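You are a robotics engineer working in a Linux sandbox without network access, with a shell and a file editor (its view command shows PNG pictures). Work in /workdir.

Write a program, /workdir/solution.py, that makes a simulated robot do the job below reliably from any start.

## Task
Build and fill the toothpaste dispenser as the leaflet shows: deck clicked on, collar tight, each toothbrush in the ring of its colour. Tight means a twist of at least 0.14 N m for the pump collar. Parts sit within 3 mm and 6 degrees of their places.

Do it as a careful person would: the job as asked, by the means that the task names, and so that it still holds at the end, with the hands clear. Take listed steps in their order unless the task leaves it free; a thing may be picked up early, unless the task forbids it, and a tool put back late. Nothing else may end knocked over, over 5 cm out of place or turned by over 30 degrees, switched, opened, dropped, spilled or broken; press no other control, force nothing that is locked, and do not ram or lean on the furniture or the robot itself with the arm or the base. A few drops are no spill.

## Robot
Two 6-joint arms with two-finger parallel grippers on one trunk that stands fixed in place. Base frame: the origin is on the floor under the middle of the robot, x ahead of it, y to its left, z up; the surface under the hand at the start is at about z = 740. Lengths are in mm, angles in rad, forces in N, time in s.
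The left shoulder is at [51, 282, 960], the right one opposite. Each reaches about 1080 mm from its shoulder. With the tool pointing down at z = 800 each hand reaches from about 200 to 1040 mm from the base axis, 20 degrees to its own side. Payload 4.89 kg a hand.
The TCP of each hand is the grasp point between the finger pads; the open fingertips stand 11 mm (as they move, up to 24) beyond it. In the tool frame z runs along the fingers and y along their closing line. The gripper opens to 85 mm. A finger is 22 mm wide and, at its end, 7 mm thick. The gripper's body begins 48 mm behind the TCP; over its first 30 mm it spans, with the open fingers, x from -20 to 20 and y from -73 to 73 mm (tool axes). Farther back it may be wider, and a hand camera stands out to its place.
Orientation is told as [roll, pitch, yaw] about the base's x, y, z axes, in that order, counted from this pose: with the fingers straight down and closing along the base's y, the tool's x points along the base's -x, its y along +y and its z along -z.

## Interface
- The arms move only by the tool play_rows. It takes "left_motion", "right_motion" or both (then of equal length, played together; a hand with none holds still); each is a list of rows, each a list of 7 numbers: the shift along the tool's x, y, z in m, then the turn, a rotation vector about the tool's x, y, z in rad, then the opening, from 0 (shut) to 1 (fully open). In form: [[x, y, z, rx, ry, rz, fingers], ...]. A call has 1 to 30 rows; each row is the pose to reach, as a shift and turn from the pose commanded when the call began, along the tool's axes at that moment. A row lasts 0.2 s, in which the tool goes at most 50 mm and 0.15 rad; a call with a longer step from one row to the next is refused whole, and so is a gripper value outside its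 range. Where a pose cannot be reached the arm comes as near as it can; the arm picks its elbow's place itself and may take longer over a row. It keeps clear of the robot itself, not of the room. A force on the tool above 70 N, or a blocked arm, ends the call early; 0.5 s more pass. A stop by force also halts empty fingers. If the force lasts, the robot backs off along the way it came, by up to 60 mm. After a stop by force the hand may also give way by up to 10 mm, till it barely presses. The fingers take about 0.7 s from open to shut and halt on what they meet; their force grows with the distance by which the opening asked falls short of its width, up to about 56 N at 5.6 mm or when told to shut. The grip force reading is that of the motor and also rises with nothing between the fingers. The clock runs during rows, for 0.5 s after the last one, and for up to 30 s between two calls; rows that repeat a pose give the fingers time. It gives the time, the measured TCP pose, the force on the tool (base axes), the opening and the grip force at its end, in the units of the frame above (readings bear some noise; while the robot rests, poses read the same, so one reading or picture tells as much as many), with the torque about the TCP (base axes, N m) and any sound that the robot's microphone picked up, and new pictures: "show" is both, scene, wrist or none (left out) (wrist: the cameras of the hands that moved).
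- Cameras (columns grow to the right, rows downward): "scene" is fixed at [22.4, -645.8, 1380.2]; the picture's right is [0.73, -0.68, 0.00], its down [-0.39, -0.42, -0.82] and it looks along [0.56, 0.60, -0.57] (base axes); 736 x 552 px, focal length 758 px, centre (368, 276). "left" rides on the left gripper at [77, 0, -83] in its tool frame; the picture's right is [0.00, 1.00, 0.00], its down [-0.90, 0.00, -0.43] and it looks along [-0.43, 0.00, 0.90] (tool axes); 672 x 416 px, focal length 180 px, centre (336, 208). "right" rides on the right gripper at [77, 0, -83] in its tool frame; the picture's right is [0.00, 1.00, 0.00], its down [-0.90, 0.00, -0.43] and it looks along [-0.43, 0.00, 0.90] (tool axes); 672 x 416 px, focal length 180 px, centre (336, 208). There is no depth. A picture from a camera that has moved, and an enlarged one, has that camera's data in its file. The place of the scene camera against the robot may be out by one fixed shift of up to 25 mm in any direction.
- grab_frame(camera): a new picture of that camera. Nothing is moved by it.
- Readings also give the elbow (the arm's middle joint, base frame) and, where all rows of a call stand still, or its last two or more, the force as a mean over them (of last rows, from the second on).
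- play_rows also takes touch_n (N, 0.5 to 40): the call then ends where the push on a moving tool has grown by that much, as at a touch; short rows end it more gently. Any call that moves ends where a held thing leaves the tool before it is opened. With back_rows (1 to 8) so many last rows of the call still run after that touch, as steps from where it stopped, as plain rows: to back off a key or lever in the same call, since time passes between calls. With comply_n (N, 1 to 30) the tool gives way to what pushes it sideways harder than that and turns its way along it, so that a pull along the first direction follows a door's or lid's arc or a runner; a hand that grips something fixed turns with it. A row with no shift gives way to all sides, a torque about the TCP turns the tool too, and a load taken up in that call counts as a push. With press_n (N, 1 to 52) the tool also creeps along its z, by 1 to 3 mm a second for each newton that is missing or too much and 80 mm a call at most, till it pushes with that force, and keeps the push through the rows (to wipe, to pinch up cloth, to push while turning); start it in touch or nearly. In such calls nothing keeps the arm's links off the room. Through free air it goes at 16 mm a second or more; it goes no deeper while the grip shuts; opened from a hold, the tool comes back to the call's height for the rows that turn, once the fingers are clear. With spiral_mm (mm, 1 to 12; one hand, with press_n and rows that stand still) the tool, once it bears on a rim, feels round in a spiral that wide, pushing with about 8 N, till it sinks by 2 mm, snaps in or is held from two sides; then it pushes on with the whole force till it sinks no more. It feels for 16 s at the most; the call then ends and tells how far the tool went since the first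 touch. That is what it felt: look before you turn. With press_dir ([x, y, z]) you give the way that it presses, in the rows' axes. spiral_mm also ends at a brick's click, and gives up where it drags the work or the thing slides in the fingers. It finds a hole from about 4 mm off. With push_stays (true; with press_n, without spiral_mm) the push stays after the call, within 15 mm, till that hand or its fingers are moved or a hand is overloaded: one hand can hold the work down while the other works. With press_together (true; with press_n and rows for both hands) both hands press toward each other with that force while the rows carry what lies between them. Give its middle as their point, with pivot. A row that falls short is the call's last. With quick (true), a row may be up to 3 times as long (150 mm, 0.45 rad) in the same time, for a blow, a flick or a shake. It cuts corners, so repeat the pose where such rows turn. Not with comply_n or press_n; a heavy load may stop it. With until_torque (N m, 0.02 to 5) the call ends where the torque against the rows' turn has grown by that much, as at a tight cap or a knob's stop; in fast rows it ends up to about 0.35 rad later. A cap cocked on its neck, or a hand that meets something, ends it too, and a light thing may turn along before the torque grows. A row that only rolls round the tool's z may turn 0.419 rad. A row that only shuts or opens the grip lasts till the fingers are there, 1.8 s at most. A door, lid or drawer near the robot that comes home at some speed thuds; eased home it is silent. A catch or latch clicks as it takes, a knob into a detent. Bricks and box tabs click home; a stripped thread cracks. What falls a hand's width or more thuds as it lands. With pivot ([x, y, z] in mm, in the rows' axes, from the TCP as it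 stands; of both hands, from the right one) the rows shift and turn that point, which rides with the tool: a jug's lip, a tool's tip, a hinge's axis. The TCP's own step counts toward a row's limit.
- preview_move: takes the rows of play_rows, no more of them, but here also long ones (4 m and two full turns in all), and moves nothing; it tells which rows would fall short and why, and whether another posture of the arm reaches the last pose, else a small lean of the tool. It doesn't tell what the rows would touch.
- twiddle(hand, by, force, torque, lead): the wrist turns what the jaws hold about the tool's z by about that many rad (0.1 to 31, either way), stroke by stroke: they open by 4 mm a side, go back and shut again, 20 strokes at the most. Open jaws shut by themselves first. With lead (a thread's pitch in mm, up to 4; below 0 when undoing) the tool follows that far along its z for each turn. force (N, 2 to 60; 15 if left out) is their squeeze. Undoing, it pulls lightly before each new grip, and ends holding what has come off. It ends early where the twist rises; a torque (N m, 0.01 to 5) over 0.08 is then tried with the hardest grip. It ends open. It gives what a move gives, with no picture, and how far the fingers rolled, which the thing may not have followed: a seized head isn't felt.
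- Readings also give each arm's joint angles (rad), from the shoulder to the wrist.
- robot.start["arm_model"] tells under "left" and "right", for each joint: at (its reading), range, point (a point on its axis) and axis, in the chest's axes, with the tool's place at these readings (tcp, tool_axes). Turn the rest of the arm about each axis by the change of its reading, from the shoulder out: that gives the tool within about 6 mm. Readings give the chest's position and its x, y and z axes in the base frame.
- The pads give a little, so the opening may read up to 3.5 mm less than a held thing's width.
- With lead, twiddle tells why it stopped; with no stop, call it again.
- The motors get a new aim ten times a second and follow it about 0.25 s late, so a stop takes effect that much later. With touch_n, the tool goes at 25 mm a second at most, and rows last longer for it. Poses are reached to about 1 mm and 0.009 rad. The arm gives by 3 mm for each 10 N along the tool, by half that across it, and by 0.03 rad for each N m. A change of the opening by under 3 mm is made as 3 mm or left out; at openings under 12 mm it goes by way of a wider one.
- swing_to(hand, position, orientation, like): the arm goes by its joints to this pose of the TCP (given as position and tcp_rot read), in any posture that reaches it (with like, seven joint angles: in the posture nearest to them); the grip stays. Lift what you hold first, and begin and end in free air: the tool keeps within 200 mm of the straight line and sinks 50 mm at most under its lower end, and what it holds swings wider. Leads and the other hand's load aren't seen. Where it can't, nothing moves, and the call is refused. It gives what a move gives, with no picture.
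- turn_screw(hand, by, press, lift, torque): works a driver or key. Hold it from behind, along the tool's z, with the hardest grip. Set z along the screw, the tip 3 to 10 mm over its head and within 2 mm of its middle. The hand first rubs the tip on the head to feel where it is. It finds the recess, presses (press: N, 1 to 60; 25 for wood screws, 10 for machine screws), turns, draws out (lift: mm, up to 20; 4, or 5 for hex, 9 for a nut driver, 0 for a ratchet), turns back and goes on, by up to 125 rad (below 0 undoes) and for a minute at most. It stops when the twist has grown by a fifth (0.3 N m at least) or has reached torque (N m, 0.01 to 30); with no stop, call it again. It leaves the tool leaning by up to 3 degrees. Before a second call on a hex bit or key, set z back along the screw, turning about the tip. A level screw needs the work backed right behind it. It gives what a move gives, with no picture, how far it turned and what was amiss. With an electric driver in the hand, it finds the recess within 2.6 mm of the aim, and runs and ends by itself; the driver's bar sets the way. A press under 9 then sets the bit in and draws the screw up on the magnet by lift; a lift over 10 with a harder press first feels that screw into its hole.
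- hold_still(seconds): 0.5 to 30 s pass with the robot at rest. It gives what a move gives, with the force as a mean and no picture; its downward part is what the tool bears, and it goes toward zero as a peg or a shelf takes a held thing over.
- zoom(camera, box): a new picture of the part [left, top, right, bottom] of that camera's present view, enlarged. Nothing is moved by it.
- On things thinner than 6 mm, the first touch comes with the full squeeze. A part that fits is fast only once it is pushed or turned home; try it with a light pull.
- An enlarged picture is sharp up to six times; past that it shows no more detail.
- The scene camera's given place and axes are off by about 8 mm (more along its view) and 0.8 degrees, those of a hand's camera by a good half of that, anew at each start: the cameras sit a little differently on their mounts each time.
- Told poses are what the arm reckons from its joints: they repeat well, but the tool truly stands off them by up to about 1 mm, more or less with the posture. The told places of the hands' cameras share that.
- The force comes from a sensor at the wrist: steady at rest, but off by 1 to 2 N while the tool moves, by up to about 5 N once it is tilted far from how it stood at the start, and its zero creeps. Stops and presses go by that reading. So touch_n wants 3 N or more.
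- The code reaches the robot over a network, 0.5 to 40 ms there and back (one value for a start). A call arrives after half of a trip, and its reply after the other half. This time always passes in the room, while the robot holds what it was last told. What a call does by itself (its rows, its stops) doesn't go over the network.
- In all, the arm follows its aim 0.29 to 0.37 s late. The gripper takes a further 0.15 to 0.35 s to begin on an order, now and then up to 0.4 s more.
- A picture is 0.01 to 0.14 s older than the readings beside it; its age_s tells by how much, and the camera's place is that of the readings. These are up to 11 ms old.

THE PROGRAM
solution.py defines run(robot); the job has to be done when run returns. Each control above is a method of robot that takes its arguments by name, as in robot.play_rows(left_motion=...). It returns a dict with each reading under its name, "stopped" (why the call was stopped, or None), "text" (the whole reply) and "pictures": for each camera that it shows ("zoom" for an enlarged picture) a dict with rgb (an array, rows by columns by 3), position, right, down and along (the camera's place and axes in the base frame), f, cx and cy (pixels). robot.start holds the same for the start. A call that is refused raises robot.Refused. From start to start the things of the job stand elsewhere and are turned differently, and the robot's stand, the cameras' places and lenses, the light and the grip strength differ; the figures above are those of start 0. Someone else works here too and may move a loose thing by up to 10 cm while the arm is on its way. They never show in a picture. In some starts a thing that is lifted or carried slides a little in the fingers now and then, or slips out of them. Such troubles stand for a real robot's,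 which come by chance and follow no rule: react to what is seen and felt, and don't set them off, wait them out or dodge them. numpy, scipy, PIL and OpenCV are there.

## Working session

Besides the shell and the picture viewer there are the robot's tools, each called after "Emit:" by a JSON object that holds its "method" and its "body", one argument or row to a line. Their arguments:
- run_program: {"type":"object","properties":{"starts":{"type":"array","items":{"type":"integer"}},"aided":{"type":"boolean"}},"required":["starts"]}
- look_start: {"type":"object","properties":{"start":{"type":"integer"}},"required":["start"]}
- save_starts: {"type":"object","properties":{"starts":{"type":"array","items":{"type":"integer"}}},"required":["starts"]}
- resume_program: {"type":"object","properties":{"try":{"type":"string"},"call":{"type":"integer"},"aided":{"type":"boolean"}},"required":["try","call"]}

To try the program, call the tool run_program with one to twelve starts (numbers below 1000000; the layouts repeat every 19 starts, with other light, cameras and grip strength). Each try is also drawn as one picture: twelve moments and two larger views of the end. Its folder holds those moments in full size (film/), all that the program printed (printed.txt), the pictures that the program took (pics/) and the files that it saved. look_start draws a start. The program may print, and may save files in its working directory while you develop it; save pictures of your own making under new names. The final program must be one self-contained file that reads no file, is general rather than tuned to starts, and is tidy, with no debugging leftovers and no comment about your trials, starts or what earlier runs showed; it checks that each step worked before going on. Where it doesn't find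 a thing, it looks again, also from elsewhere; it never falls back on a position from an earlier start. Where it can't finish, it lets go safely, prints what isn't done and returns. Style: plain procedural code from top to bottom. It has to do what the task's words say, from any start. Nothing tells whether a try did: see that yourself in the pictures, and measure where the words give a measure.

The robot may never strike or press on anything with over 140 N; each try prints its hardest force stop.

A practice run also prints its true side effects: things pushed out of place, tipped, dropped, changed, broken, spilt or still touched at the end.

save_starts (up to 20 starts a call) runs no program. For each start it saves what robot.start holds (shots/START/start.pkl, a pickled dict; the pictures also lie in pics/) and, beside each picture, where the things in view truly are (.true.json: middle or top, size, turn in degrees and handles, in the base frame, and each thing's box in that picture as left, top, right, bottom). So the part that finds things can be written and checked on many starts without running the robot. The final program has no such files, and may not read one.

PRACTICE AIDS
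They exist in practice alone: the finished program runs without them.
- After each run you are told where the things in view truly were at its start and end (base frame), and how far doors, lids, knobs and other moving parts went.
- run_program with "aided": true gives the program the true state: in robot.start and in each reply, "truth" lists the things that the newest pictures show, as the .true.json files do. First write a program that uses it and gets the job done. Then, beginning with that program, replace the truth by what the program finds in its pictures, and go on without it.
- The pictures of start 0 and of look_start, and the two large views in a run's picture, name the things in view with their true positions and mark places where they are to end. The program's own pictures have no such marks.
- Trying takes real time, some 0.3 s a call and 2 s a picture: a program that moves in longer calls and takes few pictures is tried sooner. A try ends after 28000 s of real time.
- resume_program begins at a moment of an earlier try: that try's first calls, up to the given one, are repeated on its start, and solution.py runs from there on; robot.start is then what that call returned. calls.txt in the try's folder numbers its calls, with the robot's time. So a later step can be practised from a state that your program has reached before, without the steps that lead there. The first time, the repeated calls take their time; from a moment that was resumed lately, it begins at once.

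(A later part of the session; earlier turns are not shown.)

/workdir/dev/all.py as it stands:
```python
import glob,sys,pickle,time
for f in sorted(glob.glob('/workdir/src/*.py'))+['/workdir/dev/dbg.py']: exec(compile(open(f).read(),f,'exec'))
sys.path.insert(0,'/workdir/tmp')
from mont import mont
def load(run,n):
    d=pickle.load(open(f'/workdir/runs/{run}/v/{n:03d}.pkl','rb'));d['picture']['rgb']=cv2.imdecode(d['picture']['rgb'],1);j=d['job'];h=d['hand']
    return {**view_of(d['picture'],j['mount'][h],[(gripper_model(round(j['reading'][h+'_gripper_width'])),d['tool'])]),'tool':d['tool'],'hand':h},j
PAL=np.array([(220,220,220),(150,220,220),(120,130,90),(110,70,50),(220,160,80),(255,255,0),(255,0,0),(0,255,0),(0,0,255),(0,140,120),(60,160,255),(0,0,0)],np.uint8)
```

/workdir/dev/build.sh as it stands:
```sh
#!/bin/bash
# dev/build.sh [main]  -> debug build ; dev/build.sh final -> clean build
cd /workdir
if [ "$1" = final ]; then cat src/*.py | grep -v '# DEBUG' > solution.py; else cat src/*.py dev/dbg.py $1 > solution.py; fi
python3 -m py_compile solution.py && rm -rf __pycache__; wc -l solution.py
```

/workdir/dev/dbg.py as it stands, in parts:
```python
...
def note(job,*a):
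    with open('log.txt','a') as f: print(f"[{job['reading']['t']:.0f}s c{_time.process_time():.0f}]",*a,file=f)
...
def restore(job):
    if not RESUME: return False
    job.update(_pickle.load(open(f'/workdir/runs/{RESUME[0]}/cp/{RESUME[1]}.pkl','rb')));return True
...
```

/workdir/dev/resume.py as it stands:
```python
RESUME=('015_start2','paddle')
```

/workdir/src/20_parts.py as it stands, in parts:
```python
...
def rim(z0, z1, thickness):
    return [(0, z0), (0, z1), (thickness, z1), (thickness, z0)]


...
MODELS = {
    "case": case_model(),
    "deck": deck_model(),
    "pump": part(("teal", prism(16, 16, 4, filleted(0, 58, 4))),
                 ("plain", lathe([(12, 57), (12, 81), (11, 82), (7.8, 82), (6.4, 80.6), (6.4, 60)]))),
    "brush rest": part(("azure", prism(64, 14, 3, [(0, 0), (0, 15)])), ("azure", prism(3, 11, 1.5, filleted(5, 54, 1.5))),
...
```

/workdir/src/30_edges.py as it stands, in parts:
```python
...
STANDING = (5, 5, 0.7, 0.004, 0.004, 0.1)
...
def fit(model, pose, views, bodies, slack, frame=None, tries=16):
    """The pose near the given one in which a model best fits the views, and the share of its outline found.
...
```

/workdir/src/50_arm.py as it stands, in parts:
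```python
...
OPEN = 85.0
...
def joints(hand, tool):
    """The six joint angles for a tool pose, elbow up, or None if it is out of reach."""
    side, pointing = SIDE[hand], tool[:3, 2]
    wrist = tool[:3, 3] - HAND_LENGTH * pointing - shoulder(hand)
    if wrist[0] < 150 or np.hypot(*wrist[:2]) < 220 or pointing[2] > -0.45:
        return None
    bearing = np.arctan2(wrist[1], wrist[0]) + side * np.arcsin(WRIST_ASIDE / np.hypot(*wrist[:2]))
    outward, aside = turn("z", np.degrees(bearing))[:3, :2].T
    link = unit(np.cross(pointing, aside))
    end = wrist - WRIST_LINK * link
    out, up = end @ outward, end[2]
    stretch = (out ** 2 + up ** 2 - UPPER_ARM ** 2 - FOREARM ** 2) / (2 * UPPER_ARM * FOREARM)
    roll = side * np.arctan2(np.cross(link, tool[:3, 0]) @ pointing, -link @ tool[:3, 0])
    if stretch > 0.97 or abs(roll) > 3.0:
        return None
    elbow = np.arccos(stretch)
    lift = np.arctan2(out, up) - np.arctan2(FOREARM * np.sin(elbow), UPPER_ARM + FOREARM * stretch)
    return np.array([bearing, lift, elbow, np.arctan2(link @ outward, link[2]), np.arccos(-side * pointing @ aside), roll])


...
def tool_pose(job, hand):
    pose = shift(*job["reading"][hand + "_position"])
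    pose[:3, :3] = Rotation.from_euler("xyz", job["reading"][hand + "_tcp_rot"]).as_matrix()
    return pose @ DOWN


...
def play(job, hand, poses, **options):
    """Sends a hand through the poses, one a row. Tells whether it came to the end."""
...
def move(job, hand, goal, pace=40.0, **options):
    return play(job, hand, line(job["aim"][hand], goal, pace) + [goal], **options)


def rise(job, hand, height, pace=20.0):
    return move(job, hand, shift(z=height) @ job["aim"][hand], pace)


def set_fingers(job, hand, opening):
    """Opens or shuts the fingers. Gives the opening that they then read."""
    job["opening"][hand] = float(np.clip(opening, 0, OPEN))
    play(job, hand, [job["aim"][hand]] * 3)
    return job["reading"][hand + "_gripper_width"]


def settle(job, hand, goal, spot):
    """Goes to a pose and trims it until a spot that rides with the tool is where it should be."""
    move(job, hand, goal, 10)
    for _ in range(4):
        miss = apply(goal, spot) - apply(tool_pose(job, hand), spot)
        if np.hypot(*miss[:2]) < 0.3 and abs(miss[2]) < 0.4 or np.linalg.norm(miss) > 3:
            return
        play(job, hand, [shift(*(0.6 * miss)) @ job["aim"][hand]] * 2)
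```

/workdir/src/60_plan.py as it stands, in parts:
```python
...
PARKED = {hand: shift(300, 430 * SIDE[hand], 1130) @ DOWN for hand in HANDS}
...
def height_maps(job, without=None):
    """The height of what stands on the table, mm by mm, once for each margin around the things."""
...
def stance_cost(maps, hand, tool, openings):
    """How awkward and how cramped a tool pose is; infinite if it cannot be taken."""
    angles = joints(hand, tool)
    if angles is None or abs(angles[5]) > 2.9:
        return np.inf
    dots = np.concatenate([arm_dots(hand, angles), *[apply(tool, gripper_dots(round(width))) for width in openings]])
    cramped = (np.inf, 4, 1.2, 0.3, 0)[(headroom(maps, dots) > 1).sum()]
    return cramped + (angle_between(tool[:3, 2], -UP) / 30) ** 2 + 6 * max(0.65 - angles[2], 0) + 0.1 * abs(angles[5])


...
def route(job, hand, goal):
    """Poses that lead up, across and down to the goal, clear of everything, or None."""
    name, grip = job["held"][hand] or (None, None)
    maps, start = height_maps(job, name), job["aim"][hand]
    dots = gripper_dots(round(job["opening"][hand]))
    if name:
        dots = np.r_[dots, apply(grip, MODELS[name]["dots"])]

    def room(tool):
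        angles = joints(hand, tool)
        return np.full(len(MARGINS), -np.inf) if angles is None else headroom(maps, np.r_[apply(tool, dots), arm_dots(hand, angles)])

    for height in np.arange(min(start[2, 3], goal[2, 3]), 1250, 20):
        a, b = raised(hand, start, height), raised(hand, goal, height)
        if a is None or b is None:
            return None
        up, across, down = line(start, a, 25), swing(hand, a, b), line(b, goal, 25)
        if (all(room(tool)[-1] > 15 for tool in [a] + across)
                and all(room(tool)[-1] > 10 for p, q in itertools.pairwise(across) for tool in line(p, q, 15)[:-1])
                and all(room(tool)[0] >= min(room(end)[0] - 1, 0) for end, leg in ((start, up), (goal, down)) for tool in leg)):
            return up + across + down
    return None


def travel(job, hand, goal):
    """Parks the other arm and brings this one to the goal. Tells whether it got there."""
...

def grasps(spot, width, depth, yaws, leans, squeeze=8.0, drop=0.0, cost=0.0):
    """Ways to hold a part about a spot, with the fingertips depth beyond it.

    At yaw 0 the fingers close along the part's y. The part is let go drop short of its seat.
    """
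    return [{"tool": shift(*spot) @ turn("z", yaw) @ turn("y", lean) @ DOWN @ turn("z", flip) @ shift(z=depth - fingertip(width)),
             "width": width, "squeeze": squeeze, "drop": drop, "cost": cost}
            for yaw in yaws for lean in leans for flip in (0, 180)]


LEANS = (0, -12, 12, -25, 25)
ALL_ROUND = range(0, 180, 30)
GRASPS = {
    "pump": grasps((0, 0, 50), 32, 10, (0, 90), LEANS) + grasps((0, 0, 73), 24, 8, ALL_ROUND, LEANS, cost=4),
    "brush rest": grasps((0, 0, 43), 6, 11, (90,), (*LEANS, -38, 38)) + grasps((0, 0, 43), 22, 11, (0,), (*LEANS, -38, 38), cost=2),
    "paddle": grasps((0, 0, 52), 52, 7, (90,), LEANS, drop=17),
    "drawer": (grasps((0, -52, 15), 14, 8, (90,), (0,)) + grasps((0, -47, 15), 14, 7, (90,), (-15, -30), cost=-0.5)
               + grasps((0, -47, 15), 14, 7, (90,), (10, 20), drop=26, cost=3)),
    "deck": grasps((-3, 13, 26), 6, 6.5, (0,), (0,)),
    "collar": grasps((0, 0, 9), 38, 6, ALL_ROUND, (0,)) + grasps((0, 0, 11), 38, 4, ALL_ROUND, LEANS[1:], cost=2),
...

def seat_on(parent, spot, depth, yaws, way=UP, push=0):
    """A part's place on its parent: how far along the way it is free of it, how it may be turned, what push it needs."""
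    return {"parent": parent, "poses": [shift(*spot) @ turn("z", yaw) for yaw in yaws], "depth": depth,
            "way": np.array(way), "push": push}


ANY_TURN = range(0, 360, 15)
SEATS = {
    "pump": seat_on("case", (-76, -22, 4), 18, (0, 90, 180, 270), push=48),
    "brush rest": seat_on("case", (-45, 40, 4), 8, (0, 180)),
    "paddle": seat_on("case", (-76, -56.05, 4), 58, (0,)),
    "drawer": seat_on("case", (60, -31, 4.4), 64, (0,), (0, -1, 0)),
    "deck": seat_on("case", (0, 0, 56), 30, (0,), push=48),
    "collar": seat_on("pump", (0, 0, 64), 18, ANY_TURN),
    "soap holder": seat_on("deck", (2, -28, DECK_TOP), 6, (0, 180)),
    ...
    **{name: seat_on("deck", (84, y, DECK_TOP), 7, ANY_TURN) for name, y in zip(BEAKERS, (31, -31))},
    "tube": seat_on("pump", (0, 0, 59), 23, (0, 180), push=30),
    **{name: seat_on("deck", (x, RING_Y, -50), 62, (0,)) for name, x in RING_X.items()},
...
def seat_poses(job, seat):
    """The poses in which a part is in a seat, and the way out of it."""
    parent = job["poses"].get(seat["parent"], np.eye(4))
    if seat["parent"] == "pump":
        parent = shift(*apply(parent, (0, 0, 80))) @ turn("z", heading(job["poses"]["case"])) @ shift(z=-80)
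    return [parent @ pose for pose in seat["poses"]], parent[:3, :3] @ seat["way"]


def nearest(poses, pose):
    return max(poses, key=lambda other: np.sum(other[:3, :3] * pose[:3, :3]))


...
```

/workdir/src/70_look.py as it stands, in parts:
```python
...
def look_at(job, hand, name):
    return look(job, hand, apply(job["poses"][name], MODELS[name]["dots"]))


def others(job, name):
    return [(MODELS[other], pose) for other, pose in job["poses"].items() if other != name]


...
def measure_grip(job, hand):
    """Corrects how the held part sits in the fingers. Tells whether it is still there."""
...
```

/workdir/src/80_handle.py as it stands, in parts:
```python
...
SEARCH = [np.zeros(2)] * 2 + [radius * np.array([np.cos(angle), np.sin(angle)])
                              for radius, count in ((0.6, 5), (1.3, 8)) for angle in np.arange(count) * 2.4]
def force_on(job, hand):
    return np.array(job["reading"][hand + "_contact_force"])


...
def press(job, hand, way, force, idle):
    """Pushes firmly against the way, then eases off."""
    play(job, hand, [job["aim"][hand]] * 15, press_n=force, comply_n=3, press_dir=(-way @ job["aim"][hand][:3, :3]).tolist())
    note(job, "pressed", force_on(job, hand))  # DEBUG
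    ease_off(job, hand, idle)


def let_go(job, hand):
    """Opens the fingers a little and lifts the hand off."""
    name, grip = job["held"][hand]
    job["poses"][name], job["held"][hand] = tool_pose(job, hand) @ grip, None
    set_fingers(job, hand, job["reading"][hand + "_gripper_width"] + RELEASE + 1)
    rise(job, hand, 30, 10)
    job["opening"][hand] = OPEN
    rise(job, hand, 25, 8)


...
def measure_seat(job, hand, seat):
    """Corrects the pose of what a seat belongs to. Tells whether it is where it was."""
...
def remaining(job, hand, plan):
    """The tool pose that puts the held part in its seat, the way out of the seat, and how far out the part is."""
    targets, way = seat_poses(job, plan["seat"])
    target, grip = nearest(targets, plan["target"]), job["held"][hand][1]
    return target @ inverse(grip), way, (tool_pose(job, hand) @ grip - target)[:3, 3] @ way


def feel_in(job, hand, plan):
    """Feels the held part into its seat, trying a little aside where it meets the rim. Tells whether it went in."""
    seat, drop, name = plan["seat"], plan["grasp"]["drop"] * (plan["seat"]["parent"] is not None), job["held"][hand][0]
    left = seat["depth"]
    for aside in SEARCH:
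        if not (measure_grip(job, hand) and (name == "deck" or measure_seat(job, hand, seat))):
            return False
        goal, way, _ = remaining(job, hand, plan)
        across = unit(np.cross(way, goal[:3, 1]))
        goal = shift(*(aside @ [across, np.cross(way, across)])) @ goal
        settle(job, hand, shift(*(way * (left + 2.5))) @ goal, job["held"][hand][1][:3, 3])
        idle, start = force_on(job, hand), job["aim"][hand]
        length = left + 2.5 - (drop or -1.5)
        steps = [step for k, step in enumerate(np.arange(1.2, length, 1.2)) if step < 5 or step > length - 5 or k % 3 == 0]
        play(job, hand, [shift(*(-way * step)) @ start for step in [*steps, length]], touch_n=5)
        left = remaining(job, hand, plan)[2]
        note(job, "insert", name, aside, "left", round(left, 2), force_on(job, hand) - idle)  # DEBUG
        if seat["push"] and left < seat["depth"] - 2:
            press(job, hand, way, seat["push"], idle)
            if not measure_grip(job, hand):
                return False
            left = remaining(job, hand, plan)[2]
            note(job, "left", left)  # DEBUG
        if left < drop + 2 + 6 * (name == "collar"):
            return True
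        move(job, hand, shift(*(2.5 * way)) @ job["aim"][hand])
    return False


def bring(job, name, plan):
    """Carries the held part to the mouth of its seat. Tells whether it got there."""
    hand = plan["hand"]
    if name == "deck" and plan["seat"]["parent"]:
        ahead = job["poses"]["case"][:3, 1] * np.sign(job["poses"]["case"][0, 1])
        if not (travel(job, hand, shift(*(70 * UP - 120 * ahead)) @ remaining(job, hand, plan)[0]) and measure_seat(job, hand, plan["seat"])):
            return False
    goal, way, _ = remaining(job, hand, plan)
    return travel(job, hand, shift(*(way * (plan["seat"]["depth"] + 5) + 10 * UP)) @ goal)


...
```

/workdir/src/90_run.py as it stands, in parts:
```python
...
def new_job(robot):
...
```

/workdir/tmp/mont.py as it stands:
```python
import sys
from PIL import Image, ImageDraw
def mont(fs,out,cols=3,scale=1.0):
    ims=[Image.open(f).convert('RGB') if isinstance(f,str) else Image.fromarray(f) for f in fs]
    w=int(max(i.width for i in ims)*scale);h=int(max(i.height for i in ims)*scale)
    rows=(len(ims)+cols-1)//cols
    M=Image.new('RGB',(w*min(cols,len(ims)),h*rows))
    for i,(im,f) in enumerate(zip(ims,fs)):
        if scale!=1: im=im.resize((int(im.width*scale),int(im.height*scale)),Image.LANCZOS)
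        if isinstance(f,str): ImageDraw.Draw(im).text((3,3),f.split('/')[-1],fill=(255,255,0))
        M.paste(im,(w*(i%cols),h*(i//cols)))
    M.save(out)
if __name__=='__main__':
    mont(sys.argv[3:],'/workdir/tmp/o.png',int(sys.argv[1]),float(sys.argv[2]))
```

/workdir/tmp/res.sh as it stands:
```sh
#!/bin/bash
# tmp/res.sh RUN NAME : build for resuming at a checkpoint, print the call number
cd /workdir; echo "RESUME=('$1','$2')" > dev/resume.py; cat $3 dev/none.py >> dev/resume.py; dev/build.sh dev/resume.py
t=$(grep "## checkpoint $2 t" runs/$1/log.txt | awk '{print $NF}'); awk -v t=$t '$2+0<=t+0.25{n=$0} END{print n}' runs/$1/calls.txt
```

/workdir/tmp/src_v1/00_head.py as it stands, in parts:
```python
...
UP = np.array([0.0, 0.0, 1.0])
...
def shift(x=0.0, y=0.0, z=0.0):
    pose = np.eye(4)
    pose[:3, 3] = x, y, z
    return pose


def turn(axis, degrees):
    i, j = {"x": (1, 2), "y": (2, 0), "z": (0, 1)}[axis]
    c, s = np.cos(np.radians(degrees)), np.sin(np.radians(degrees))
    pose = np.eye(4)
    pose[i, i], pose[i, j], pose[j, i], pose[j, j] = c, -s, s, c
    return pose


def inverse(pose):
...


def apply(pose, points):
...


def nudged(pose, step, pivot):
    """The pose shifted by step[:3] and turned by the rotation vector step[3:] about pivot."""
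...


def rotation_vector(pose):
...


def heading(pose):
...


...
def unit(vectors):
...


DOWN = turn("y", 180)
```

View /workdir/tmp/o.png

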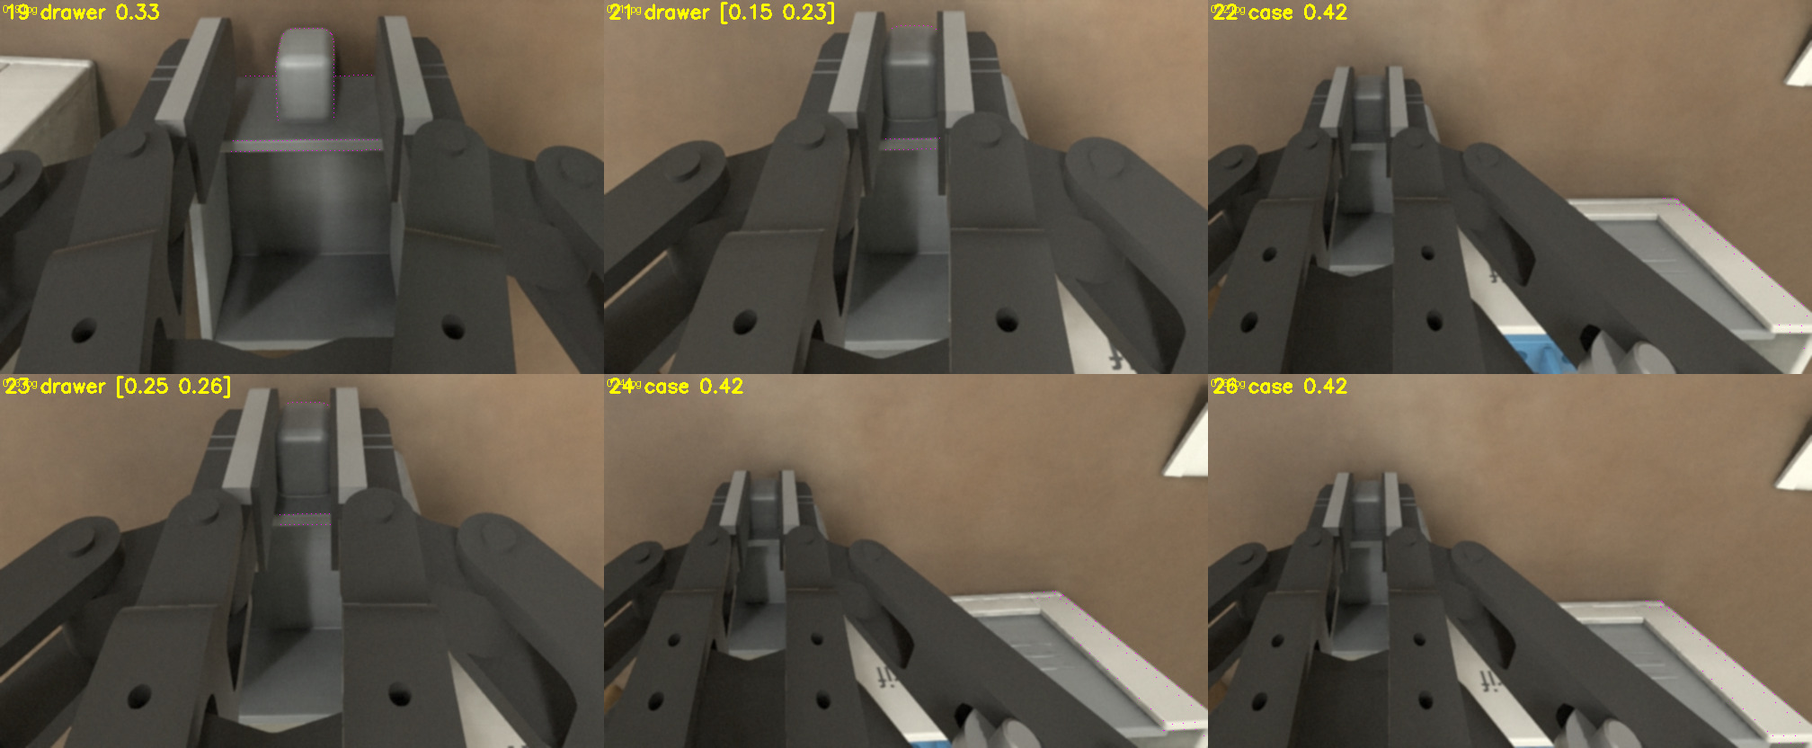

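```bash
cd /workdir; cat > dev/exp1.py <<'E'
def run(robot):
    job=new_job(robot);restore(job);h='left'
    C=job['poses']['case'];T=C@shift(60,-70,130)@turn('z',90)@DOWN
    if joints(h,T) is None or 1: T=shift(*apply(C,(0,0,130)))@turn('z',heading(C))@DOWN
    travel(job,h,T);out=[]
    path=[(k*.3,0,0) for k in range(10)]+[(3-k*.3,0,0) for k in range(10)]+[(0,0,-k*.3) for k in range(8)]+[(0,k*.3,-2.4) for k in range(8)]+[(0,2.4-k*.3,-2.4) for k in range(6)]
    for d in path:
        play(job,h,[shift(*d)@T]*2);M=tool_pose(job,h)
        v=look_at(job,h,'case');p,f=fit(MODELS['case'],C,[v],others(job,'case'),STANDING,tries=2)
        note(job,np.array(d),'err',(M-job['aim'][h])[:3,3],'rot',1000*rotation_vector(M@inverse(T)),'vis',(p-C)[:3,3])
E
tmp/res.sh 015_start2 paddle dev/exp1.py; head -3 runs/016_start2/calls.txt; tail -1 runs/016_start2/calls.txt
```

```text
1437 solution.py
116 231.6 s zoom
1 0.0 s grab_frame
2 0.1 s grab_frame
3 1.4 s play_rows
234 427.3 s zoom
```

Emit:
{"method": "resume_program", "body": {
  "try": "015_start2",
  "call": 116,
  "aided": true
}}

```text
start 2: the program ran to its end; ended at 339 s after 130 calls; force stops 0; side effects: none; picture: runs/017_start2/film.png
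truly, at the start (base frame, mm): dispenser case middle [777.0, -165.0, 771.0], turned -97.0 degrees; brush rest middle [984.0, 40.0, 767.0], turned 56.0 degrees; paste pump middle [632.0, 351.0, 781.0], turned 151.0 degrees; push paddle middle [709.0, 263.0, 772.0], turned -99.0 degrees; floss drawer middle [761.0, 18.0, 755.0], turned -93.0 degrees; mint toothpaste middle [651.0, 84.0, 753.0], turned -11.0 degrees; red toothbrush middle [814.0, -427.0, 837.0], turned -72.0 degrees; yellow toothbrush middle [786.0, -342.0, 837.0], turned -72.0 degrees; green toothbrush middle [828.0, -470.0, 837.0], turned -72.0 degrees; blue toothbrush middle [800.0, -385.0, 837.0], turned -72.0 degrees; small beaker middle [850.0, -596.0, 779.0], turned -15.0 degrees; small beaker middle [688.0, -471.0, 779.0], turned 66.0 degrees; soap holder middle [562.0, -434.0, 748.0], turned 17.0 degrees; amber soap middle [659.0, -387.0, 752.0], turned -26.0 degrees; top deck middle [606.0, -143.0, 756.0], turned -93.0 degrees; pump collar middle [554.0, 68.0, 748.0], turned -39.0 degrees
truly, at the end (base frame, mm): dispenser case middle [776.0, -165.0, 771.0], turned -97.0 degrees; brush rest middle [821.0, -125.0, 771.0], turned 83.0 degrees; paste pump middle [764.0, -87.0, 785.0], turned 83.0 degrees; push paddle middle [709.0, 263.0, 772.0], turned -99.0 degrees; floss drawer middle [761.0, 18.0, 755.0], turned -93.0 degrees; mint toothpaste middle [651.0, 84.0, 753.0], turned -11.0 degrees; red toothbrush middle [814.0, -427.0, 837.0], turned -72.0 degrees; yellow toothbrush middle [786.0, -342.0, 837.0], turned -72.0 degrees; green toothbrush middle [828.0, -470.0, 837.0], turned -72.0 degrees; blue toothbrush middle [800.0, -385.0, 837.0], turned -72.0 degrees; small beaker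 middle [850.0, -596.0, 779.0], turned -15.0 degrees; small beaker middle [688.0, -471.0, 779.0], turned 66.0 degrees; soap holder middle [562.0, -434.0, 748.0], turned 17.0 degrees; amber soap middle [659.0, -387.0, 752.0], turned -26.0 degrees; top deck middle [606.0, -143.0, 756.0], turned -93.0 degrees; pump collar middle [554.0, 68.0, 748.0], turned -39.0 degrees
```

```bash
cd /workdir; cut -d']' -f2- runs/017_start2/log.txt | sed 's/  */ /g'
```

```text
 > left hand out of reach, approached as far as the arm can: row 20 (row 20: joint 3 at its end (1 is at the shoulder); short by 11.0 mm and 0.0 rad)
 > left hand out of reach, approached as far as the arm can: row 1 (row 1: joint 3 at its end (1 is at the shoulder); short by 10.0 mm and 0.0 rad)
 [0. 0. 0.] err [0. 0. 0.] rot [-7.32 5.95 0.1 ] vis [ 0.01 -0.12 0.26]
 > left hand out of reach, approached as far as the arm can: row 1 (row 1: joint 3 at its end (1 is at the shoulder); short by 11.0 mm and 0.0 rad)
 [0.3 0. 0. ] err [0. 0. 0.] rot [-8.93 1.12 0.12] vis [-0.12 -0.11 0.17]
 > left hand out of reach, approached as far as the arm can: row 1 (row 1: joint 3 at its end (1 is at the shoulder); short by 10.0 mm and 0.017 rad)
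 [0.6 0. 0. ] err [0. 0. 0.] rot [-8.93 1.12 0.12] vis [-0.13 -0.12 0.07]
 > left hand out of reach, approached as far as the arm can: row 1 (row 1: joint 3 at its end (1 is at the shoulder); short by 10.0 mm and 0.017 rad)
 [0.9 0. 0. ] err [0. 0. 0.] rot [-10.29 -1.74 0.14] vis [-0.11 0.2 0.4 ]
 > left hand out of reach, approached as far as the arm can: row 1 (row 1: joint 3 at its end (1 is at the shoulder); short by 9.0 mm and 0.017 rad)
 [1.2 0. 0. ] err [0. 0. 0.] rot [-10.29 -1.74 0.14] vis [-0.12 0.2 0.4 ]
 > left hand out of reach, approached as far as the arm can: row 1 (row 1: joint 3 at its end (1 is at the shoulder); short by 10.0 mm and 0.017 rad)
 [1.5 0. 0. ] err [0. 0. 0.] rot [-7.81 -6.08 1.15] vis [-0.29 -0.13 0.45]
 > left hand out of reach, approached as far as the arm can: row 1 (row 1: joint 3 at its end (1 is at the shoulder); short by 9.0 mm and 0.017 rad)
 [1.8 0. 0. ] err [0. 0. 0.] rot [-7.81 -6.08 1.15] vis [-0.26 -0.14 0.4 ]
 > left hand out of reach, approached as far as the arm can: row 1 (row 1: joint 3 at its end (1 is at the shoulder); short by 9.0 mm and 0.017 rad)
 [2.1 0. 0. ] err [0. 0. 0.] rot [-10.29 -9.8 0.17] vis [-0.09 0.25 0.23]
 > left hand out of reach, approached as far as the arm can: row 1 (row 1: joint 3 at its end (1 is at the shoulder); short by 9.0 mm and 0.017 rad)
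 [2.4 0. 0. ] err [0. 0. 0.] rot [-10.29 -9.8 0.17] vis [-0.1 0.24 0.22]
 > left hand out of reach, approached as far as the arm can: row 1 (row 1: joint 3 at its end (1 is at the shoulder); short by 9.0 mm and 0.017 rad)
 [2.7 0. 0. ] err [0. 0. 0.] rot [-11.29 -9.68 0.18] vis [-0.14 0.24 0.23]
 > left hand out of reach, approached as far as the arm can: row 1 (row 1: joint 3 at its end (1 is at the shoulder); short by 9.0 mm and 0.017 rad)
 [3. 0. 0.] err [0. 0. 0.] rot [-11.29 -9.68 0.18] vis [-0.15 0.22 0.26]
 > left hand out of reach, approached as far as the arm can: row 1 (row 1: joint 3 at its end (1 is at the shoulder); short by 9.0 mm and 0.017 rad)
 [2.7 0. 0. ] err [0. 0. 0.] rot [-11.29 -9.68 0.18] vis [-0.15 0.24 0.26]
 > left hand out of reach, approached as far as the arm can: row 1 (row 1: joint 3 at its end (1 is at the shoulder); short by 9.0 mm and 0.017 rad)
 [2.4 0. 0. ] err [0. 0. 0.] rot [-11.41 -10.67 0.18] vis [-0.03 -0.11 0.14]
 > left hand out of reach, approached as far as the arm can: row 1 (row 1: joint 3 at its end (1 is at the shoulder); short by 8.0 mm and 0.017 rad)
 [2.1 0. 0. ] err [0. 0. 0.] rot [-11.41 -10.67 0.18] vis [-0.04 -0.1 0.12]
 > left hand out of reach, approached as far as the arm can: row 1 (row 1: joint 3 at its end (1 is at the shoulder); short by 8.0 mm and 0.017 rad)
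 [1.8 0. 0. ] err [0. 0. 0.] rot [-13.64 -12.4 0.21] vis [ 0.06 -0.07 0.16]
 > left hand out of reach, approached as far as the arm can: row 1 (row 1: joint 3 at its end (1 is at the shoulder); short by 7.0 mm and 0.017 rad)
 [1.5 0. 0. ] err [0. 0. 0.] rot [-13.64 -12.4 0.21] vis [ 0.05 -0.07 0.17]
 > left hand out of reach, approached as far as the arm can: row 1 (row 1: joint 3 at its end (1 is at the shoulder); short by 7.0 mm and 0.017 rad)
 [1.2 0. 0. ] err [0. 0. 0.] rot [-13.64 -12.4 0.21] vis [ 0.07 -0.07 0.18]
 > left hand out of reach, approached as far as the arm can: row 1 (row 1: joint 3 at its end (1 is at the shoulder); short by 7.0 mm and 0.017 rad)
 [0.9 0. 0. ] err [0. 0. 0.] rot [-13.64 -12.4 0.21] vis [ 0.05 -0.07 0.18]
 > left hand out of reach, approached as far as the arm can: row 1 (row 1: joint 3 at its end (1 is at the shoulder); short by 7.0 mm and 0.017 rad)
 [0.6 0. 0. ] err [0. 0. 0.] rot [-13.64 -12.4 0.21] vis [ 0.06 -0.07 0.17]
 > left hand out of reach, approached as far as the arm can: row 1 (row 1: joint 3 at its end (1 is at the shoulder); short by 6.0 mm and 0.017 rad)
 [0.3 0. 0. ] err [0. 0. 0.] rot [-13.64 -12.4 0.21] vis [ 0.06 -0.07 0.18]
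 > left hand out of reach, approached as far as the arm can: row 1 (row 1: joint 3 at its end (1 is at the shoulder); short by 6.0 mm and 0.017 rad)
 [0. 0. 0.] err [0. 0. 0.] rot [-13.64 -12.4 0.21] vis [ 0.05 -0.07 0.16]
 > left hand out of reach, approached as far as the arm can: row 1 (row 1: joint 3 at its end (1 is at the shoulder); short by 6.0 mm and 0.017 rad)
 [ 0. 0. -0.3] err [0. 0. 0.] rot [ -9.05 -16. 0.18] vis [ 0.18 -0.04 0.33]
 > left hand out of reach, approached as far as the arm can: row 1 (row 1: joint 3 at its end (1 is at the shoulder); short by 6.0 mm and 0.017 rad)
 [ 0. 0. -0.6] err [0. 0. 0.] rot [ -9.05 -16. 0.18] vis [ 0.09 -0.04 0.33]
 > left hand out of reach, approached as far as the arm can: row 1 (row 1: joint 3 at its end (1 is at the shoulder); short by 6.0 mm and 0.017 rad)
 [ 0. 0. -0.9] err [0. 0. 0.] rot [ -9.05 -16. 0.18] vis [0.03 0.01 0.2 ]
 > left hand out of reach, approached as far as the arm can: row 1 (row 1: joint 3 at its end (1 is at the shoulder); short by 6.0 mm and 0.017 rad)
 [ 0. 0. -1.2] err [0. 0. 0.] rot [ -9.05 -16. 0.18] vis [0.04 0.03 0.2 ]
 > left hand out of reach, approached as far as the arm can: row 1 (row 1: joint 3 at its end (1 is at the shoulder); short by 6.0 mm and 0.017 rad)
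 [ 0. 0. -1.5] err [-4.4 3.98 -0.66] rot [ -9.05 -16. 0.18] vis [0.02 0.01 0.2 ]
 [ 0. 0. -1.8] err [-4.4 3.98 -0.36] rot [ -9.05 -16. 0.18] vis [0.03 0.01 0.19]
 [ 0. 0. -2.1] err [-4.4 3.98 -0.06] rot [ -9.05 -16. 0.18] vis [0.02 0.01 0.21]
 [ 0. 0. -2.4] err [-4.4 3.88 -0.66] rot [ -9.05 -16. 0.18] vis [-0.26 0.03 0.22]
 [ 0. 0.3 -2.4] err [0. 0. 0.] rot [ -8.93 -15.01 0.18] vis [0.27 0.03 0.51]
 > left hand out of reach, approached as far as the arm can: row 1 (row 1: joint 3 at its end (1 is at the shoulder); short by 6.0 mm and 0.017 rad)
 [ 0. 0.6 -2.4] err [-4. 4.28 -0.36] rot [ -8.93 -15.01 0.18] vis [0.26 0.02 0.5 ]
 [ 0. 0.9 -2.4] err [-4. 3.98 -0.36] rot [ -8.93 -15.01 0.18] vis [0.28 0.02 0.49]
 [ 0. 1.2 -2.4] err [-4. 3.68 -0.36] rot [ -8.93 -15.01 0.18] vis [0.28 0.02 0.5 ]
 [ 0. 1.5 -2.4] err [-4. 3.38 -0.36] rot [ -8.93 -15.01 0.18] vis [0.27 0.02 0.51]
 [ 0. 1.8 -2.4] err [-4. 3.08 -0.36] rot [ -8.93 -15.01 0.18] vis [0.28 0.02 0.5 ]
 [ 0. 2.1 -2.4] err [-3.5 3.38 -0.36] rot [ -8.93 -15.01 0.18] vis [-0.11 0.12 0.35]
 [ 0. 2.4 -2.4] err [-3.5 3.08 -0.36] rot [ -8.93 -15.01 0.18] vis [-0.12 0.11 0.34]
 [ 0. 2.1 -2.4] err [-3.5 3.38 -0.36] rot [ -8.93 -15.01 0.18] vis [-0.11 0.1 0.35]
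 [ 0. 1.8 -2.4] err [-3.5 3.68 -0.36] rot [ -8.93 -15.01 0.18] vis [-0.13 0.09 0.34]
 [ 0. 1.5 -2.4] err [-3.8 3.18 -0.56] rot [ -9.05 -16. 0.18] vis [-0.01 0.06 0.35]
 [ 0. 1.2 -2.4] err [-3.8 3.48 -0.56] rot [ -9.05 -16. 0.18] vis [-0.01 0.08 0.34]
 [ 0. 0.9 -2.4] err [-3.8 3.78 -0.56] rot [ -9.05 -16. 0.18] vis [-0.01 0.07 0.35]
```

```bash
cd /workdir; cat > dev/exp1.py <<'E'
def run(robot):
    job=new_job(robot);restore(job);h='left'
    T=shift(700,0,900)@DOWN
    travel(job,h,T);out=[]
    path=[(k*.25,0,0) for k in range(10)]+[(2.5-k*.25,0,0) for k in range(10)]+[(0,k*.25,0) for k in range(10)]+[(0,2.5-k*.25,0) for k in range(10)]+[(0,0,-k*.25) for k in range(10)]+[(0,0,-2.5+k*.25) for k in range(10)]+[(0,0,-k*2.5) for k in range(10)]
    for d in path:
        play(job,h,[shift(*d)@T]*2);M=tool_pose(job,h)
        out.append((d,M,job['aim'][h],job['reading']['left_joint angles']))
    _pickle.dump(out,open('o.pkl','wb'))
E
tmp/res.sh 015_start2 paddle dev/exp1.py
```

```text
1436 solution.py
116 231.6 s zoom
```

Emit:
{"method": "resume_program", "body": {
  "try": "015_start2",
  "call": 116,
  "aided": true
}}

```text
start 2: the program ran to its end; ended at 311 s after 73 calls; force stops 0; side effects: none; picture: runs/018_start2/film.png
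truly, at the start (base frame, mm): dispenser case middle [777.0, -165.0, 771.0], turned -97.0 degrees; brush rest middle [984.0, 40.0, 767.0], turned 56.0 degrees; paste pump middle [632.0, 351.0, 781.0], turned 151.0 degrees; push paddle middle [709.0, 263.0, 772.0], turned -99.0 degrees; floss drawer middle [761.0, 18.0, 755.0], turned -93.0 degrees; mint toothpaste middle [651.0, 84.0, 753.0], turned -11.0 degrees; red toothbrush middle [814.0, -427.0, 837.0], turned -72.0 degrees; yellow toothbrush middle [786.0, -342.0, 837.0], turned -72.0 degrees; green toothbrush middle [828.0, -470.0, 837.0], turned -72.0 degrees; blue toothbrush middle [800.0, -385.0, 837.0], turned -72.0 degrees; small beaker middle [850.0, -596.0, 779.0], turned -15.0 degrees; small beaker middle [688.0, -471.0, 779.0], turned 66.0 degrees; soap holder middle [562.0, -434.0, 748.0], turned 17.0 degrees; amber soap middle [659.0, -387.0, 752.0], turned -26.0 degrees; top deck middle [606.0, -143.0, 756.0], turned -93.0 degrees; pump collar middle [554.0, 68.0, 748.0], turned -39.0 degrees
truly, at the end (base frame, mm): dispenser case middle [776.0, -165.0, 771.0], turned -97.0 degrees; brush rest middle [821.0, -125.0, 771.0], turned 83.0 degrees; paste pump middle [764.0, -87.0, 785.0], turned 83.0 degrees; push paddle middle [709.0, 263.0, 772.0], turned -99.0 degrees; floss drawer middle [761.0, 18.0, 755.0], turned -93.0 degrees; mint toothpaste middle [651.0, 84.0, 753.0], turned -11.0 degrees; red toothbrush middle [814.0, -427.0, 837.0], turned -72.0 degrees; yellow toothbrush middle [786.0, -342.0, 837.0], turned -72.0 degrees; green toothbrush middle [828.0, -470.0, 837.0], turned -72.0 degrees; blue toothbrush middle [800.0, -385.0, 837.0], turned -72.0 degrees; small beaker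 middle [850.0, -596.0, 779.0], turned -15.0 degrees; small beaker middle [688.0, -471.0, 779.0], turned 66.0 degrees; soap holder middle [562.0, -434.0, 748.0], turned 17.0 degrees; amber soap middle [659.0, -387.0, 752.0], turned -26.0 degrees; top deck middle [606.0, -143.0, 756.0], turned -93.0 degrees; pump collar middle [554.0, 68.0, 748.0], turned -39.0 degrees
```

```bash
cd /workdir; cat > tmp/e1.py <<'E'
exec(open('/workdir/dev/all.py').read())
O=pickle.load(open('runs/018_start2/o.pkl','rb'))
A=np.array([joints('left',o[2]) for o in O]);M=np.array([joints('left',o[1]) for o in O])
for X in (A,M): X[:,3]-=X[:,1]+X[:,2]
im=np.full((900,1100,3),255,np.uint8)
def pl(y,off,c,sc): cv2.polylines(im,[np.c_[20+np.arange(len(y))*15,off-y*sc].astype(np.int32)],False,c,1)
for j in range(5):
    pl((A[:,j]-A[0,j])*1000,80+j*130,(0,0,255),12);pl((M[:,j]-A[0,j])*1000,80+j*130,(0,0,0),12)
E=np.array([(o[1]-o[2])[:3,3] for o in O])
pl(E[:,0]*0,800,(200,200,200),1)
for j,c in enumerate([(0,0,255),(0,160,0),(255,0,0)]): pl(E[:,j],800,c,80)
cv2.imwrite('tmp/o.png',im);print(E.std(0),E[-10:].T)
E
python3 tmp/e1.py
```

```text
[0.29 0.3  0.27] [[ 0.1 -0.1  0.1  0.1  0.2  0.3  0.2  0.4  0.1  0.3]
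 [ 0.7  0.8  0.9  0.9  0.7  1.1  1.   0.8  0.9  0.9]
 [ 0.7  0.   0.4 -0.2  0.2  0.3 -0.3  0.5 -0.2  0.3]]
```

View /workdir/tmp/o.png

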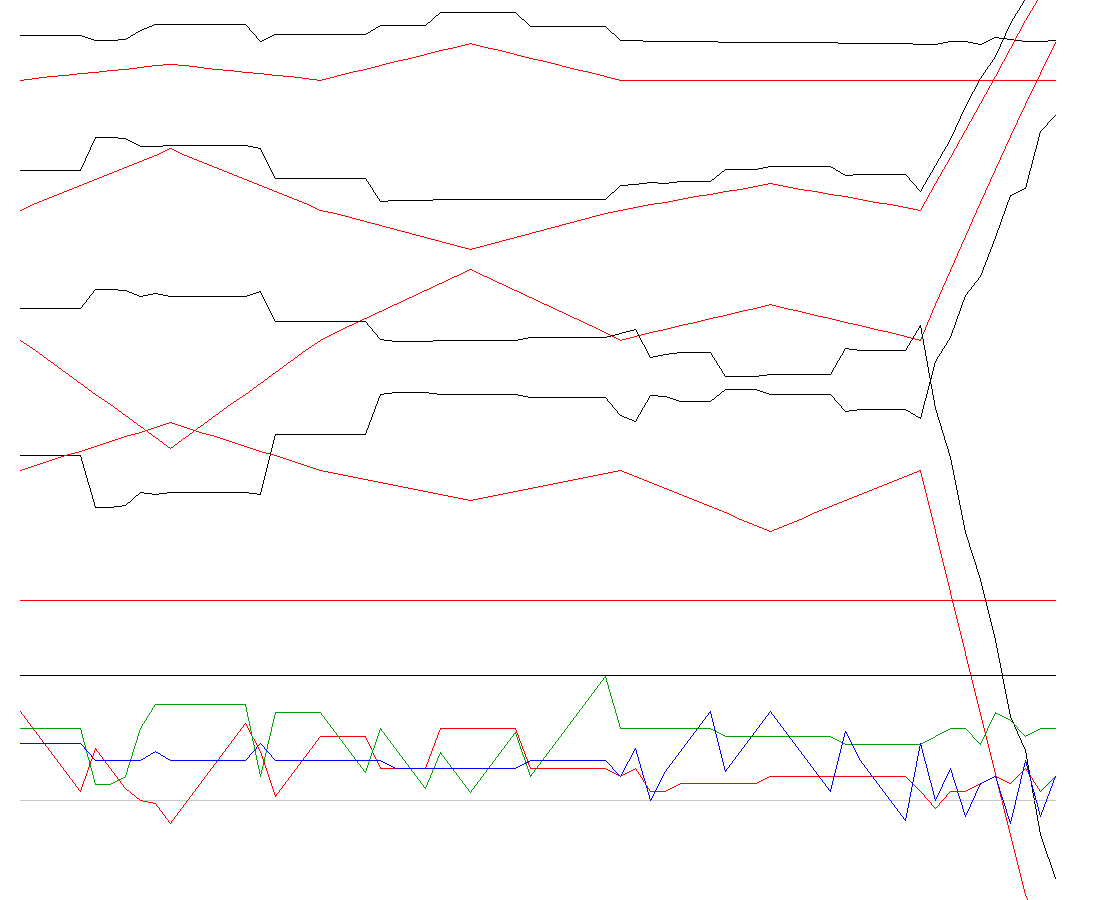

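```bash
cd /workdir; python3 - <<'E'
p='src/60_plan.py';s=open(p).read()
s=s.replace('''squeeze=8.0, drop=0.0, cost=0.0):''','''squeeze=8.0, drop=0.0, cost=0.0, flips=(0, 180)):''').replace('for flip in (0, 180)]','for flip in flips]')
a=s.index('    "pump": grasps');b=s.index('    "brush rest": grasps')
s=s[:a]+'''    "pump": grasps((0, 0, 50), 32, 10, (0, 90), LEANS) + grasps((0, 0, 73), 24, 8, ALL_ROUND, LEANS, cost=4),
'''+s[b:]
a=s.index('    "drawer": (grasps');b=s.index('    "deck": grasps')
s=s[:a]+'''    "drawer": (grasps((0, -48, 15), 14, 8, (90,), (0,), squeeze=14, drop=8, flips=(180,))
               + grasps((0, -46, 15), 14, 7, (90,), (10, 20), squeeze=14, drop=30, cost=2, flips=(180,))
               + grasps((0, -39.6, 20), 20.8, 8, (0,), (0,), squeeze=14, drop=44, cost=3)),
'''+s[b:]
s=s.replace('''

def seat_on(''','''
# where the fingertips push a part home
PUSHES = {
    "pump": grasps((0, 0, 82), 12, 0, ALL_ROUND, (0,)),
    "paddle": grasps((0, 0, 57), 0, 0, (90,), (0,)),
    "drawer": grasps((0, -61, 15), 0, 3, (90,), (0,)) + grasps((0, -57, 25), 0, 6, (0,), (0,)),
    "deck": grasps((-3, 13, 32), 0, 0, (90,), (0,)),
    "tube": grasps((0, 0, 155), 0, 0, ALL_ROUND[1:], (0,)),
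}


def seat_on(''')
s=s.replace('way=UP, push=0):','way=UP, snug=0):').replace('"push": push','"snug": snug').replace('''    """A part's place on its parent: how far along the way it is free of it, how it may be turned, what push it needs."""''','''    """A part's place on its parent. It is free of it depth along the way out, and a tight fit for the last snug mm."""''')
s=s.replace('270), push=48)','270), snug=14)').replace('(0,), push=48)','(0,), snug=3)').replace('push=30)','snug=19)').replace('18, ANY_TURN)','18, ANY_TURN, snug=7)')
s=s.replace('abs(angles[5]) > 2.9:','abs(angles[5]) > 2.95:')
s=s.replace('''        if a is None or b is None:
''','''        if a is None or b is None or joints(hand, goal) is None:
''')
open(p,'w').write(s)

p='src/50_arm.py';s=open(p).read()
s=s.replace('abs(roll) > 3.0:','abs(roll) > 3.02:')
a=s.index('def settle(')
s=s[:a]+'''def settle(job, hand, goal, spot):
    """Goes to a pose and trims it until a spot that rides with the tool is where it should be."""
    move(job, hand, goal, 10)
    for allowed in (0.25, 0.25, 0.3, 0.35, 0.4):
        tool = tool_pose(job, hand)
        miss = np.r_[apply(goal, spot) - apply(tool, spot), rotation_vector(goal @ inverse(tool))]
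        if np.abs(miss * (1, 1, 1, 40, 40, 80)).max() < allowed or np.linalg.norm(miss) > 4:
            return
        play(job, hand, [nudged(job["aim"][hand], 0.7 * miss, apply(tool, spot))] * 2)
'''
open(p,'w').write(s)

p='src/80_handle.py';s=open(p).read()
a=s.index('def feel_in(');b=s.index('def bring(')
s=s[:a]+'''def advance(job, hand, way, length):
    """Feels ahead against the way, slowly at both ends."""
    start = job["aim"][hand]
    steps = [step for k, step in enumerate(np.arange(1.2, length, 1.2)) if step < 5 or step > length - 5 or k % 3 == 0]
    return play(job, hand, [shift(*(-way * step)) @ start for step in [*steps, length]], touch_n=4)


def feel_in(job, hand, plan):
    """Feels the held part into its seat, trying a little aside where it meets the rim. Tells whether it went in."""
    seat, name = plan["seat"], job["held"][hand][0]
    drop = plan["grasp"]["drop"] if seat is SEATS[name] else 0
    for aside in SEARCH:
        if not (measure_grip(job, hand) and (name == "deck" or measure_seat(job, hand, seat))):
            return False
        goal, way, left = remaining(job, hand, plan)
        note(job, "insert", name, aside, "left", round(left, 2), "off", (tool_pose(job, hand) @ job["held"][hand][1] - goal @ job["held"][hand][1])[:3, 3])  # DEBUG
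        if left < drop + seat["snug"] + 2:
            return True
        level = way[2] < 0.5
        if level and left < seat["depth"] - 3:
            advance(job, hand, way, min(left - drop, 25))
            continue
        out = min(left, seat["depth"]) + 2.5
        if out > left:
            move(job, hand, shift(*(way * (out - left))) @ job["aim"][hand])
        across = unit(np.cross(way, UP if level else goal[:3, 0]))
        goal = shift(*(way * out + aside @ [np.cross(way, across), across])) @ goal
        settle(job, hand, goal, apply(job["held"][hand][1], (0, 32 * level, 0)))
        advance(job, hand, way, 8 if level else out - (drop or -1.5))
    return False


def push_home(job, name):
    """Pushes a part that is partly in its seat home with the fingertips. Tells whether it got there."""
    maps, (targets, way) = height_maps(job, name), seat_poses(job, SEATS[name])
    target = nearest(targets, job["poses"][name])
    left = (job["poses"][name] - target)[:3, 3] @ way
    start = shift(*(way * (max(left, 0) + 5)))
    cost, hand, push = min(((sum(stance_cost(maps, hand, pose @ push["tool"], (push["width"],)) for pose in (target, start @ target))
                             + np.allclose(job["aim"][hand], PARKED[hand]), hand, push)
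                            for hand in HANDS for push in PUSHES[name]), key=lambda option: option[0])
    if cost == np.inf:
        return False
    goal = target @ push["tool"]
    set_fingers(job, hand, push["width"])
    if travel(job, hand, shift(z=12) @ start @ goal) and move(job, hand, start @ goal, 3, touch_n=4):
        idle = force_on(job, hand)
        advance(job, hand, way, max(left, 0) + 5.7)
        note(job, "poked", hand, cost, (tool_pose(job, hand) - goal)[:3, 3] @ way)  # DEBUG
        if SEATS[name]["snug"]:
            press(job, hand, way, 50, idle)
        left = (tool_pose(job, hand) - goal)[:3, 3] @ way
        note(job, "pushed", left)  # DEBUG
        move(job, hand, shift(*(3 * way)) @ job["aim"][hand])
    withdraw(job, hand)
    return left < 2 and measure_seat(job, hand, SEATS[name])


'''+s[b:]
s=s.replace('''def let_go(job, hand):''','''def withdraw(job, hand):
    """Lifts the hand off, and opens it wide on the way."""
    rise(job, hand, 45, 10)
    job["opening"][hand] = OPEN
    rise(job, hand, 20, 6)


def let_go(job, hand):''').replace('''    rise(job, hand, 30, 10)
    job["opening"][hand] = OPEN
    rise(job, hand, 25, 8)
''','''    withdraw(job, hand)
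''')
s=s.replace('''    let_go(job, hand)
    target =''','''    if name in ("deck", "tube") and plan["seat"]["parent"]:
        press(job, hand, UP, 35, force_on(job, hand))
        measure_grip(job, hand)
        note(job, "left", remaining(job, hand, plan)[2])  # DEBUG
    let_go(job, hand)
    if name in PUSHES and plan["seat"]["parent"]:
        push_home(job, name)
    target =''')
open(p,'w').write(s)
E
cat > tmp/q.py <<'E'
exec(open('/workdir/dev/all.py').read())
for g in GRASPS['drawer']: print(g['tool'][:3,0],g['tool'][:3,2])
E
python3 tmp/q.py; tmp/res.sh 016_start2 drawer
```

```text
[-0.  1.  0.] [ 0.  0. -1.]
[-0.    0.98 -0.17] [-0.   -0.17 -0.98]
[-0.    0.94 -0.34] [-0.   -0.34 -0.94]
[-1.  0. -0.] [ 0.  0. -1.]
[1. 0. 0.] [ 0.  0. -1.]
1477 solution.py
140 267.5 s zoom
```

Emit:
{"method": "resume_program", "body": {
  "try": "016_start2",
  "call": 140,
  "aided": true
}}

```text
start 2: the program crashed; ended at 709 s after 204 calls; force stops 0; side effects: td dish is still touched; picture: runs/019_start2/film.png
truly, at the start (base frame, mm): dispenser case middle [777.0, -165.0, 771.0], turned -97.0 degrees; brush rest middle [984.0, 40.0, 767.0], turned 56.0 degrees; paste pump middle [632.0, 351.0, 781.0], turned 151.0 degrees; push paddle middle [709.0, 263.0, 772.0], turned -99.0 degrees; floss drawer middle [761.0, 18.0, 755.0], turned -93.0 degrees; mint toothpaste middle [651.0, 84.0, 753.0], turned -11.0 degrees; red toothbrush middle [814.0, -427.0, 837.0], turned -72.0 degrees; yellow toothbrush middle [786.0, -342.0, 837.0], turned -72.0 degrees; green toothbrush middle [828.0, -470.0, 837.0], turned -72.0 degrees; blue toothbrush middle [800.0, -385.0, 837.0], turned -72.0 degrees; small beaker middle [850.0, -596.0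, 779.0], turned -15.0 degrees; small beaker middle [688.0, -471.0, 779.0], turned 66.0 degrees; soap holder middle [562.0, -434.0, 748.0], turned 17.0 degrees; amber soap middle [659.0, -387.0, 752.0], turned -26.0 degrees; top deck middle [606.0, -143.0, 756.0], turned -93.0 degrees; pump collar middle [554.0, 68.0, 748.0], turned -39.0 degrees
truly, at the end (base frame, mm): dispenser case middle [762.0, -165.0, 771.0], turned -109.0 degrees; brush rest middle [815.0, -135.0, 771.0], turned 72.0 degrees; paste pump middle [765.0, -86.0, 785.0], turned 71.0 degrees; push paddle middle [733.0, -75.0, 772.0], turned -109.0 degrees; floss drawer middle [705.0, -209.0, 759.0], turned -109.0 degrees; mint toothpaste middle [651.0, 84.0, 753.0], turned -11.0 degrees; red toothbrush middle [814.0, -427.0, 837.0], turned -72.0 degrees; yellow toothbrush middle [786.0, -342.0, 837.0], turned -72.0 degrees; green toothbrush middle [828.0, -470.0, 837.0], turned -72.0 degrees; blue toothbrush middle [800.0, -385.0, 837.0], turned -72.0 degrees; small beaker middle [850.0, -596.0, 779.0], turned -15.0 degrees; small beaker middle [688.0, -471.0, 779.0], turned 66.0 degrees; soap holder middle [749.0, -163.0, 837.0], turned 84.0 degrees; amber soap middle [659.0, -387.0, 752.0], turned -26.0 degrees; top deck middle [762.0, -165.0, 812.0], turned -109.0 degrees; pump collar middle [766.0, -86.0, 817.0], turned -58.0 degrees
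Traceback (most recent call last):
  File "solution.py", line 1413, in run
    trouble = get_ready(job) or build(job)
                                ~~~~~^^^^^
  File "solution.py", line 1404, in build
    if not move_part(job, name):
           ~~~~~~~~~^^^^^^^^^^^
  File "solution.py", line 1366, in move_part
    if transfer(job, name, plan) and (direct or not for_good):
       ~~~~~~~~^^^^^^^^^^^^^^^^^
  File "solution.py", line 1323, in transfer
    raise SystemError("held")  # DEBUG
    ^^^^^^^^^^^^^^^^^^^^^^^^^
SystemError: held
```

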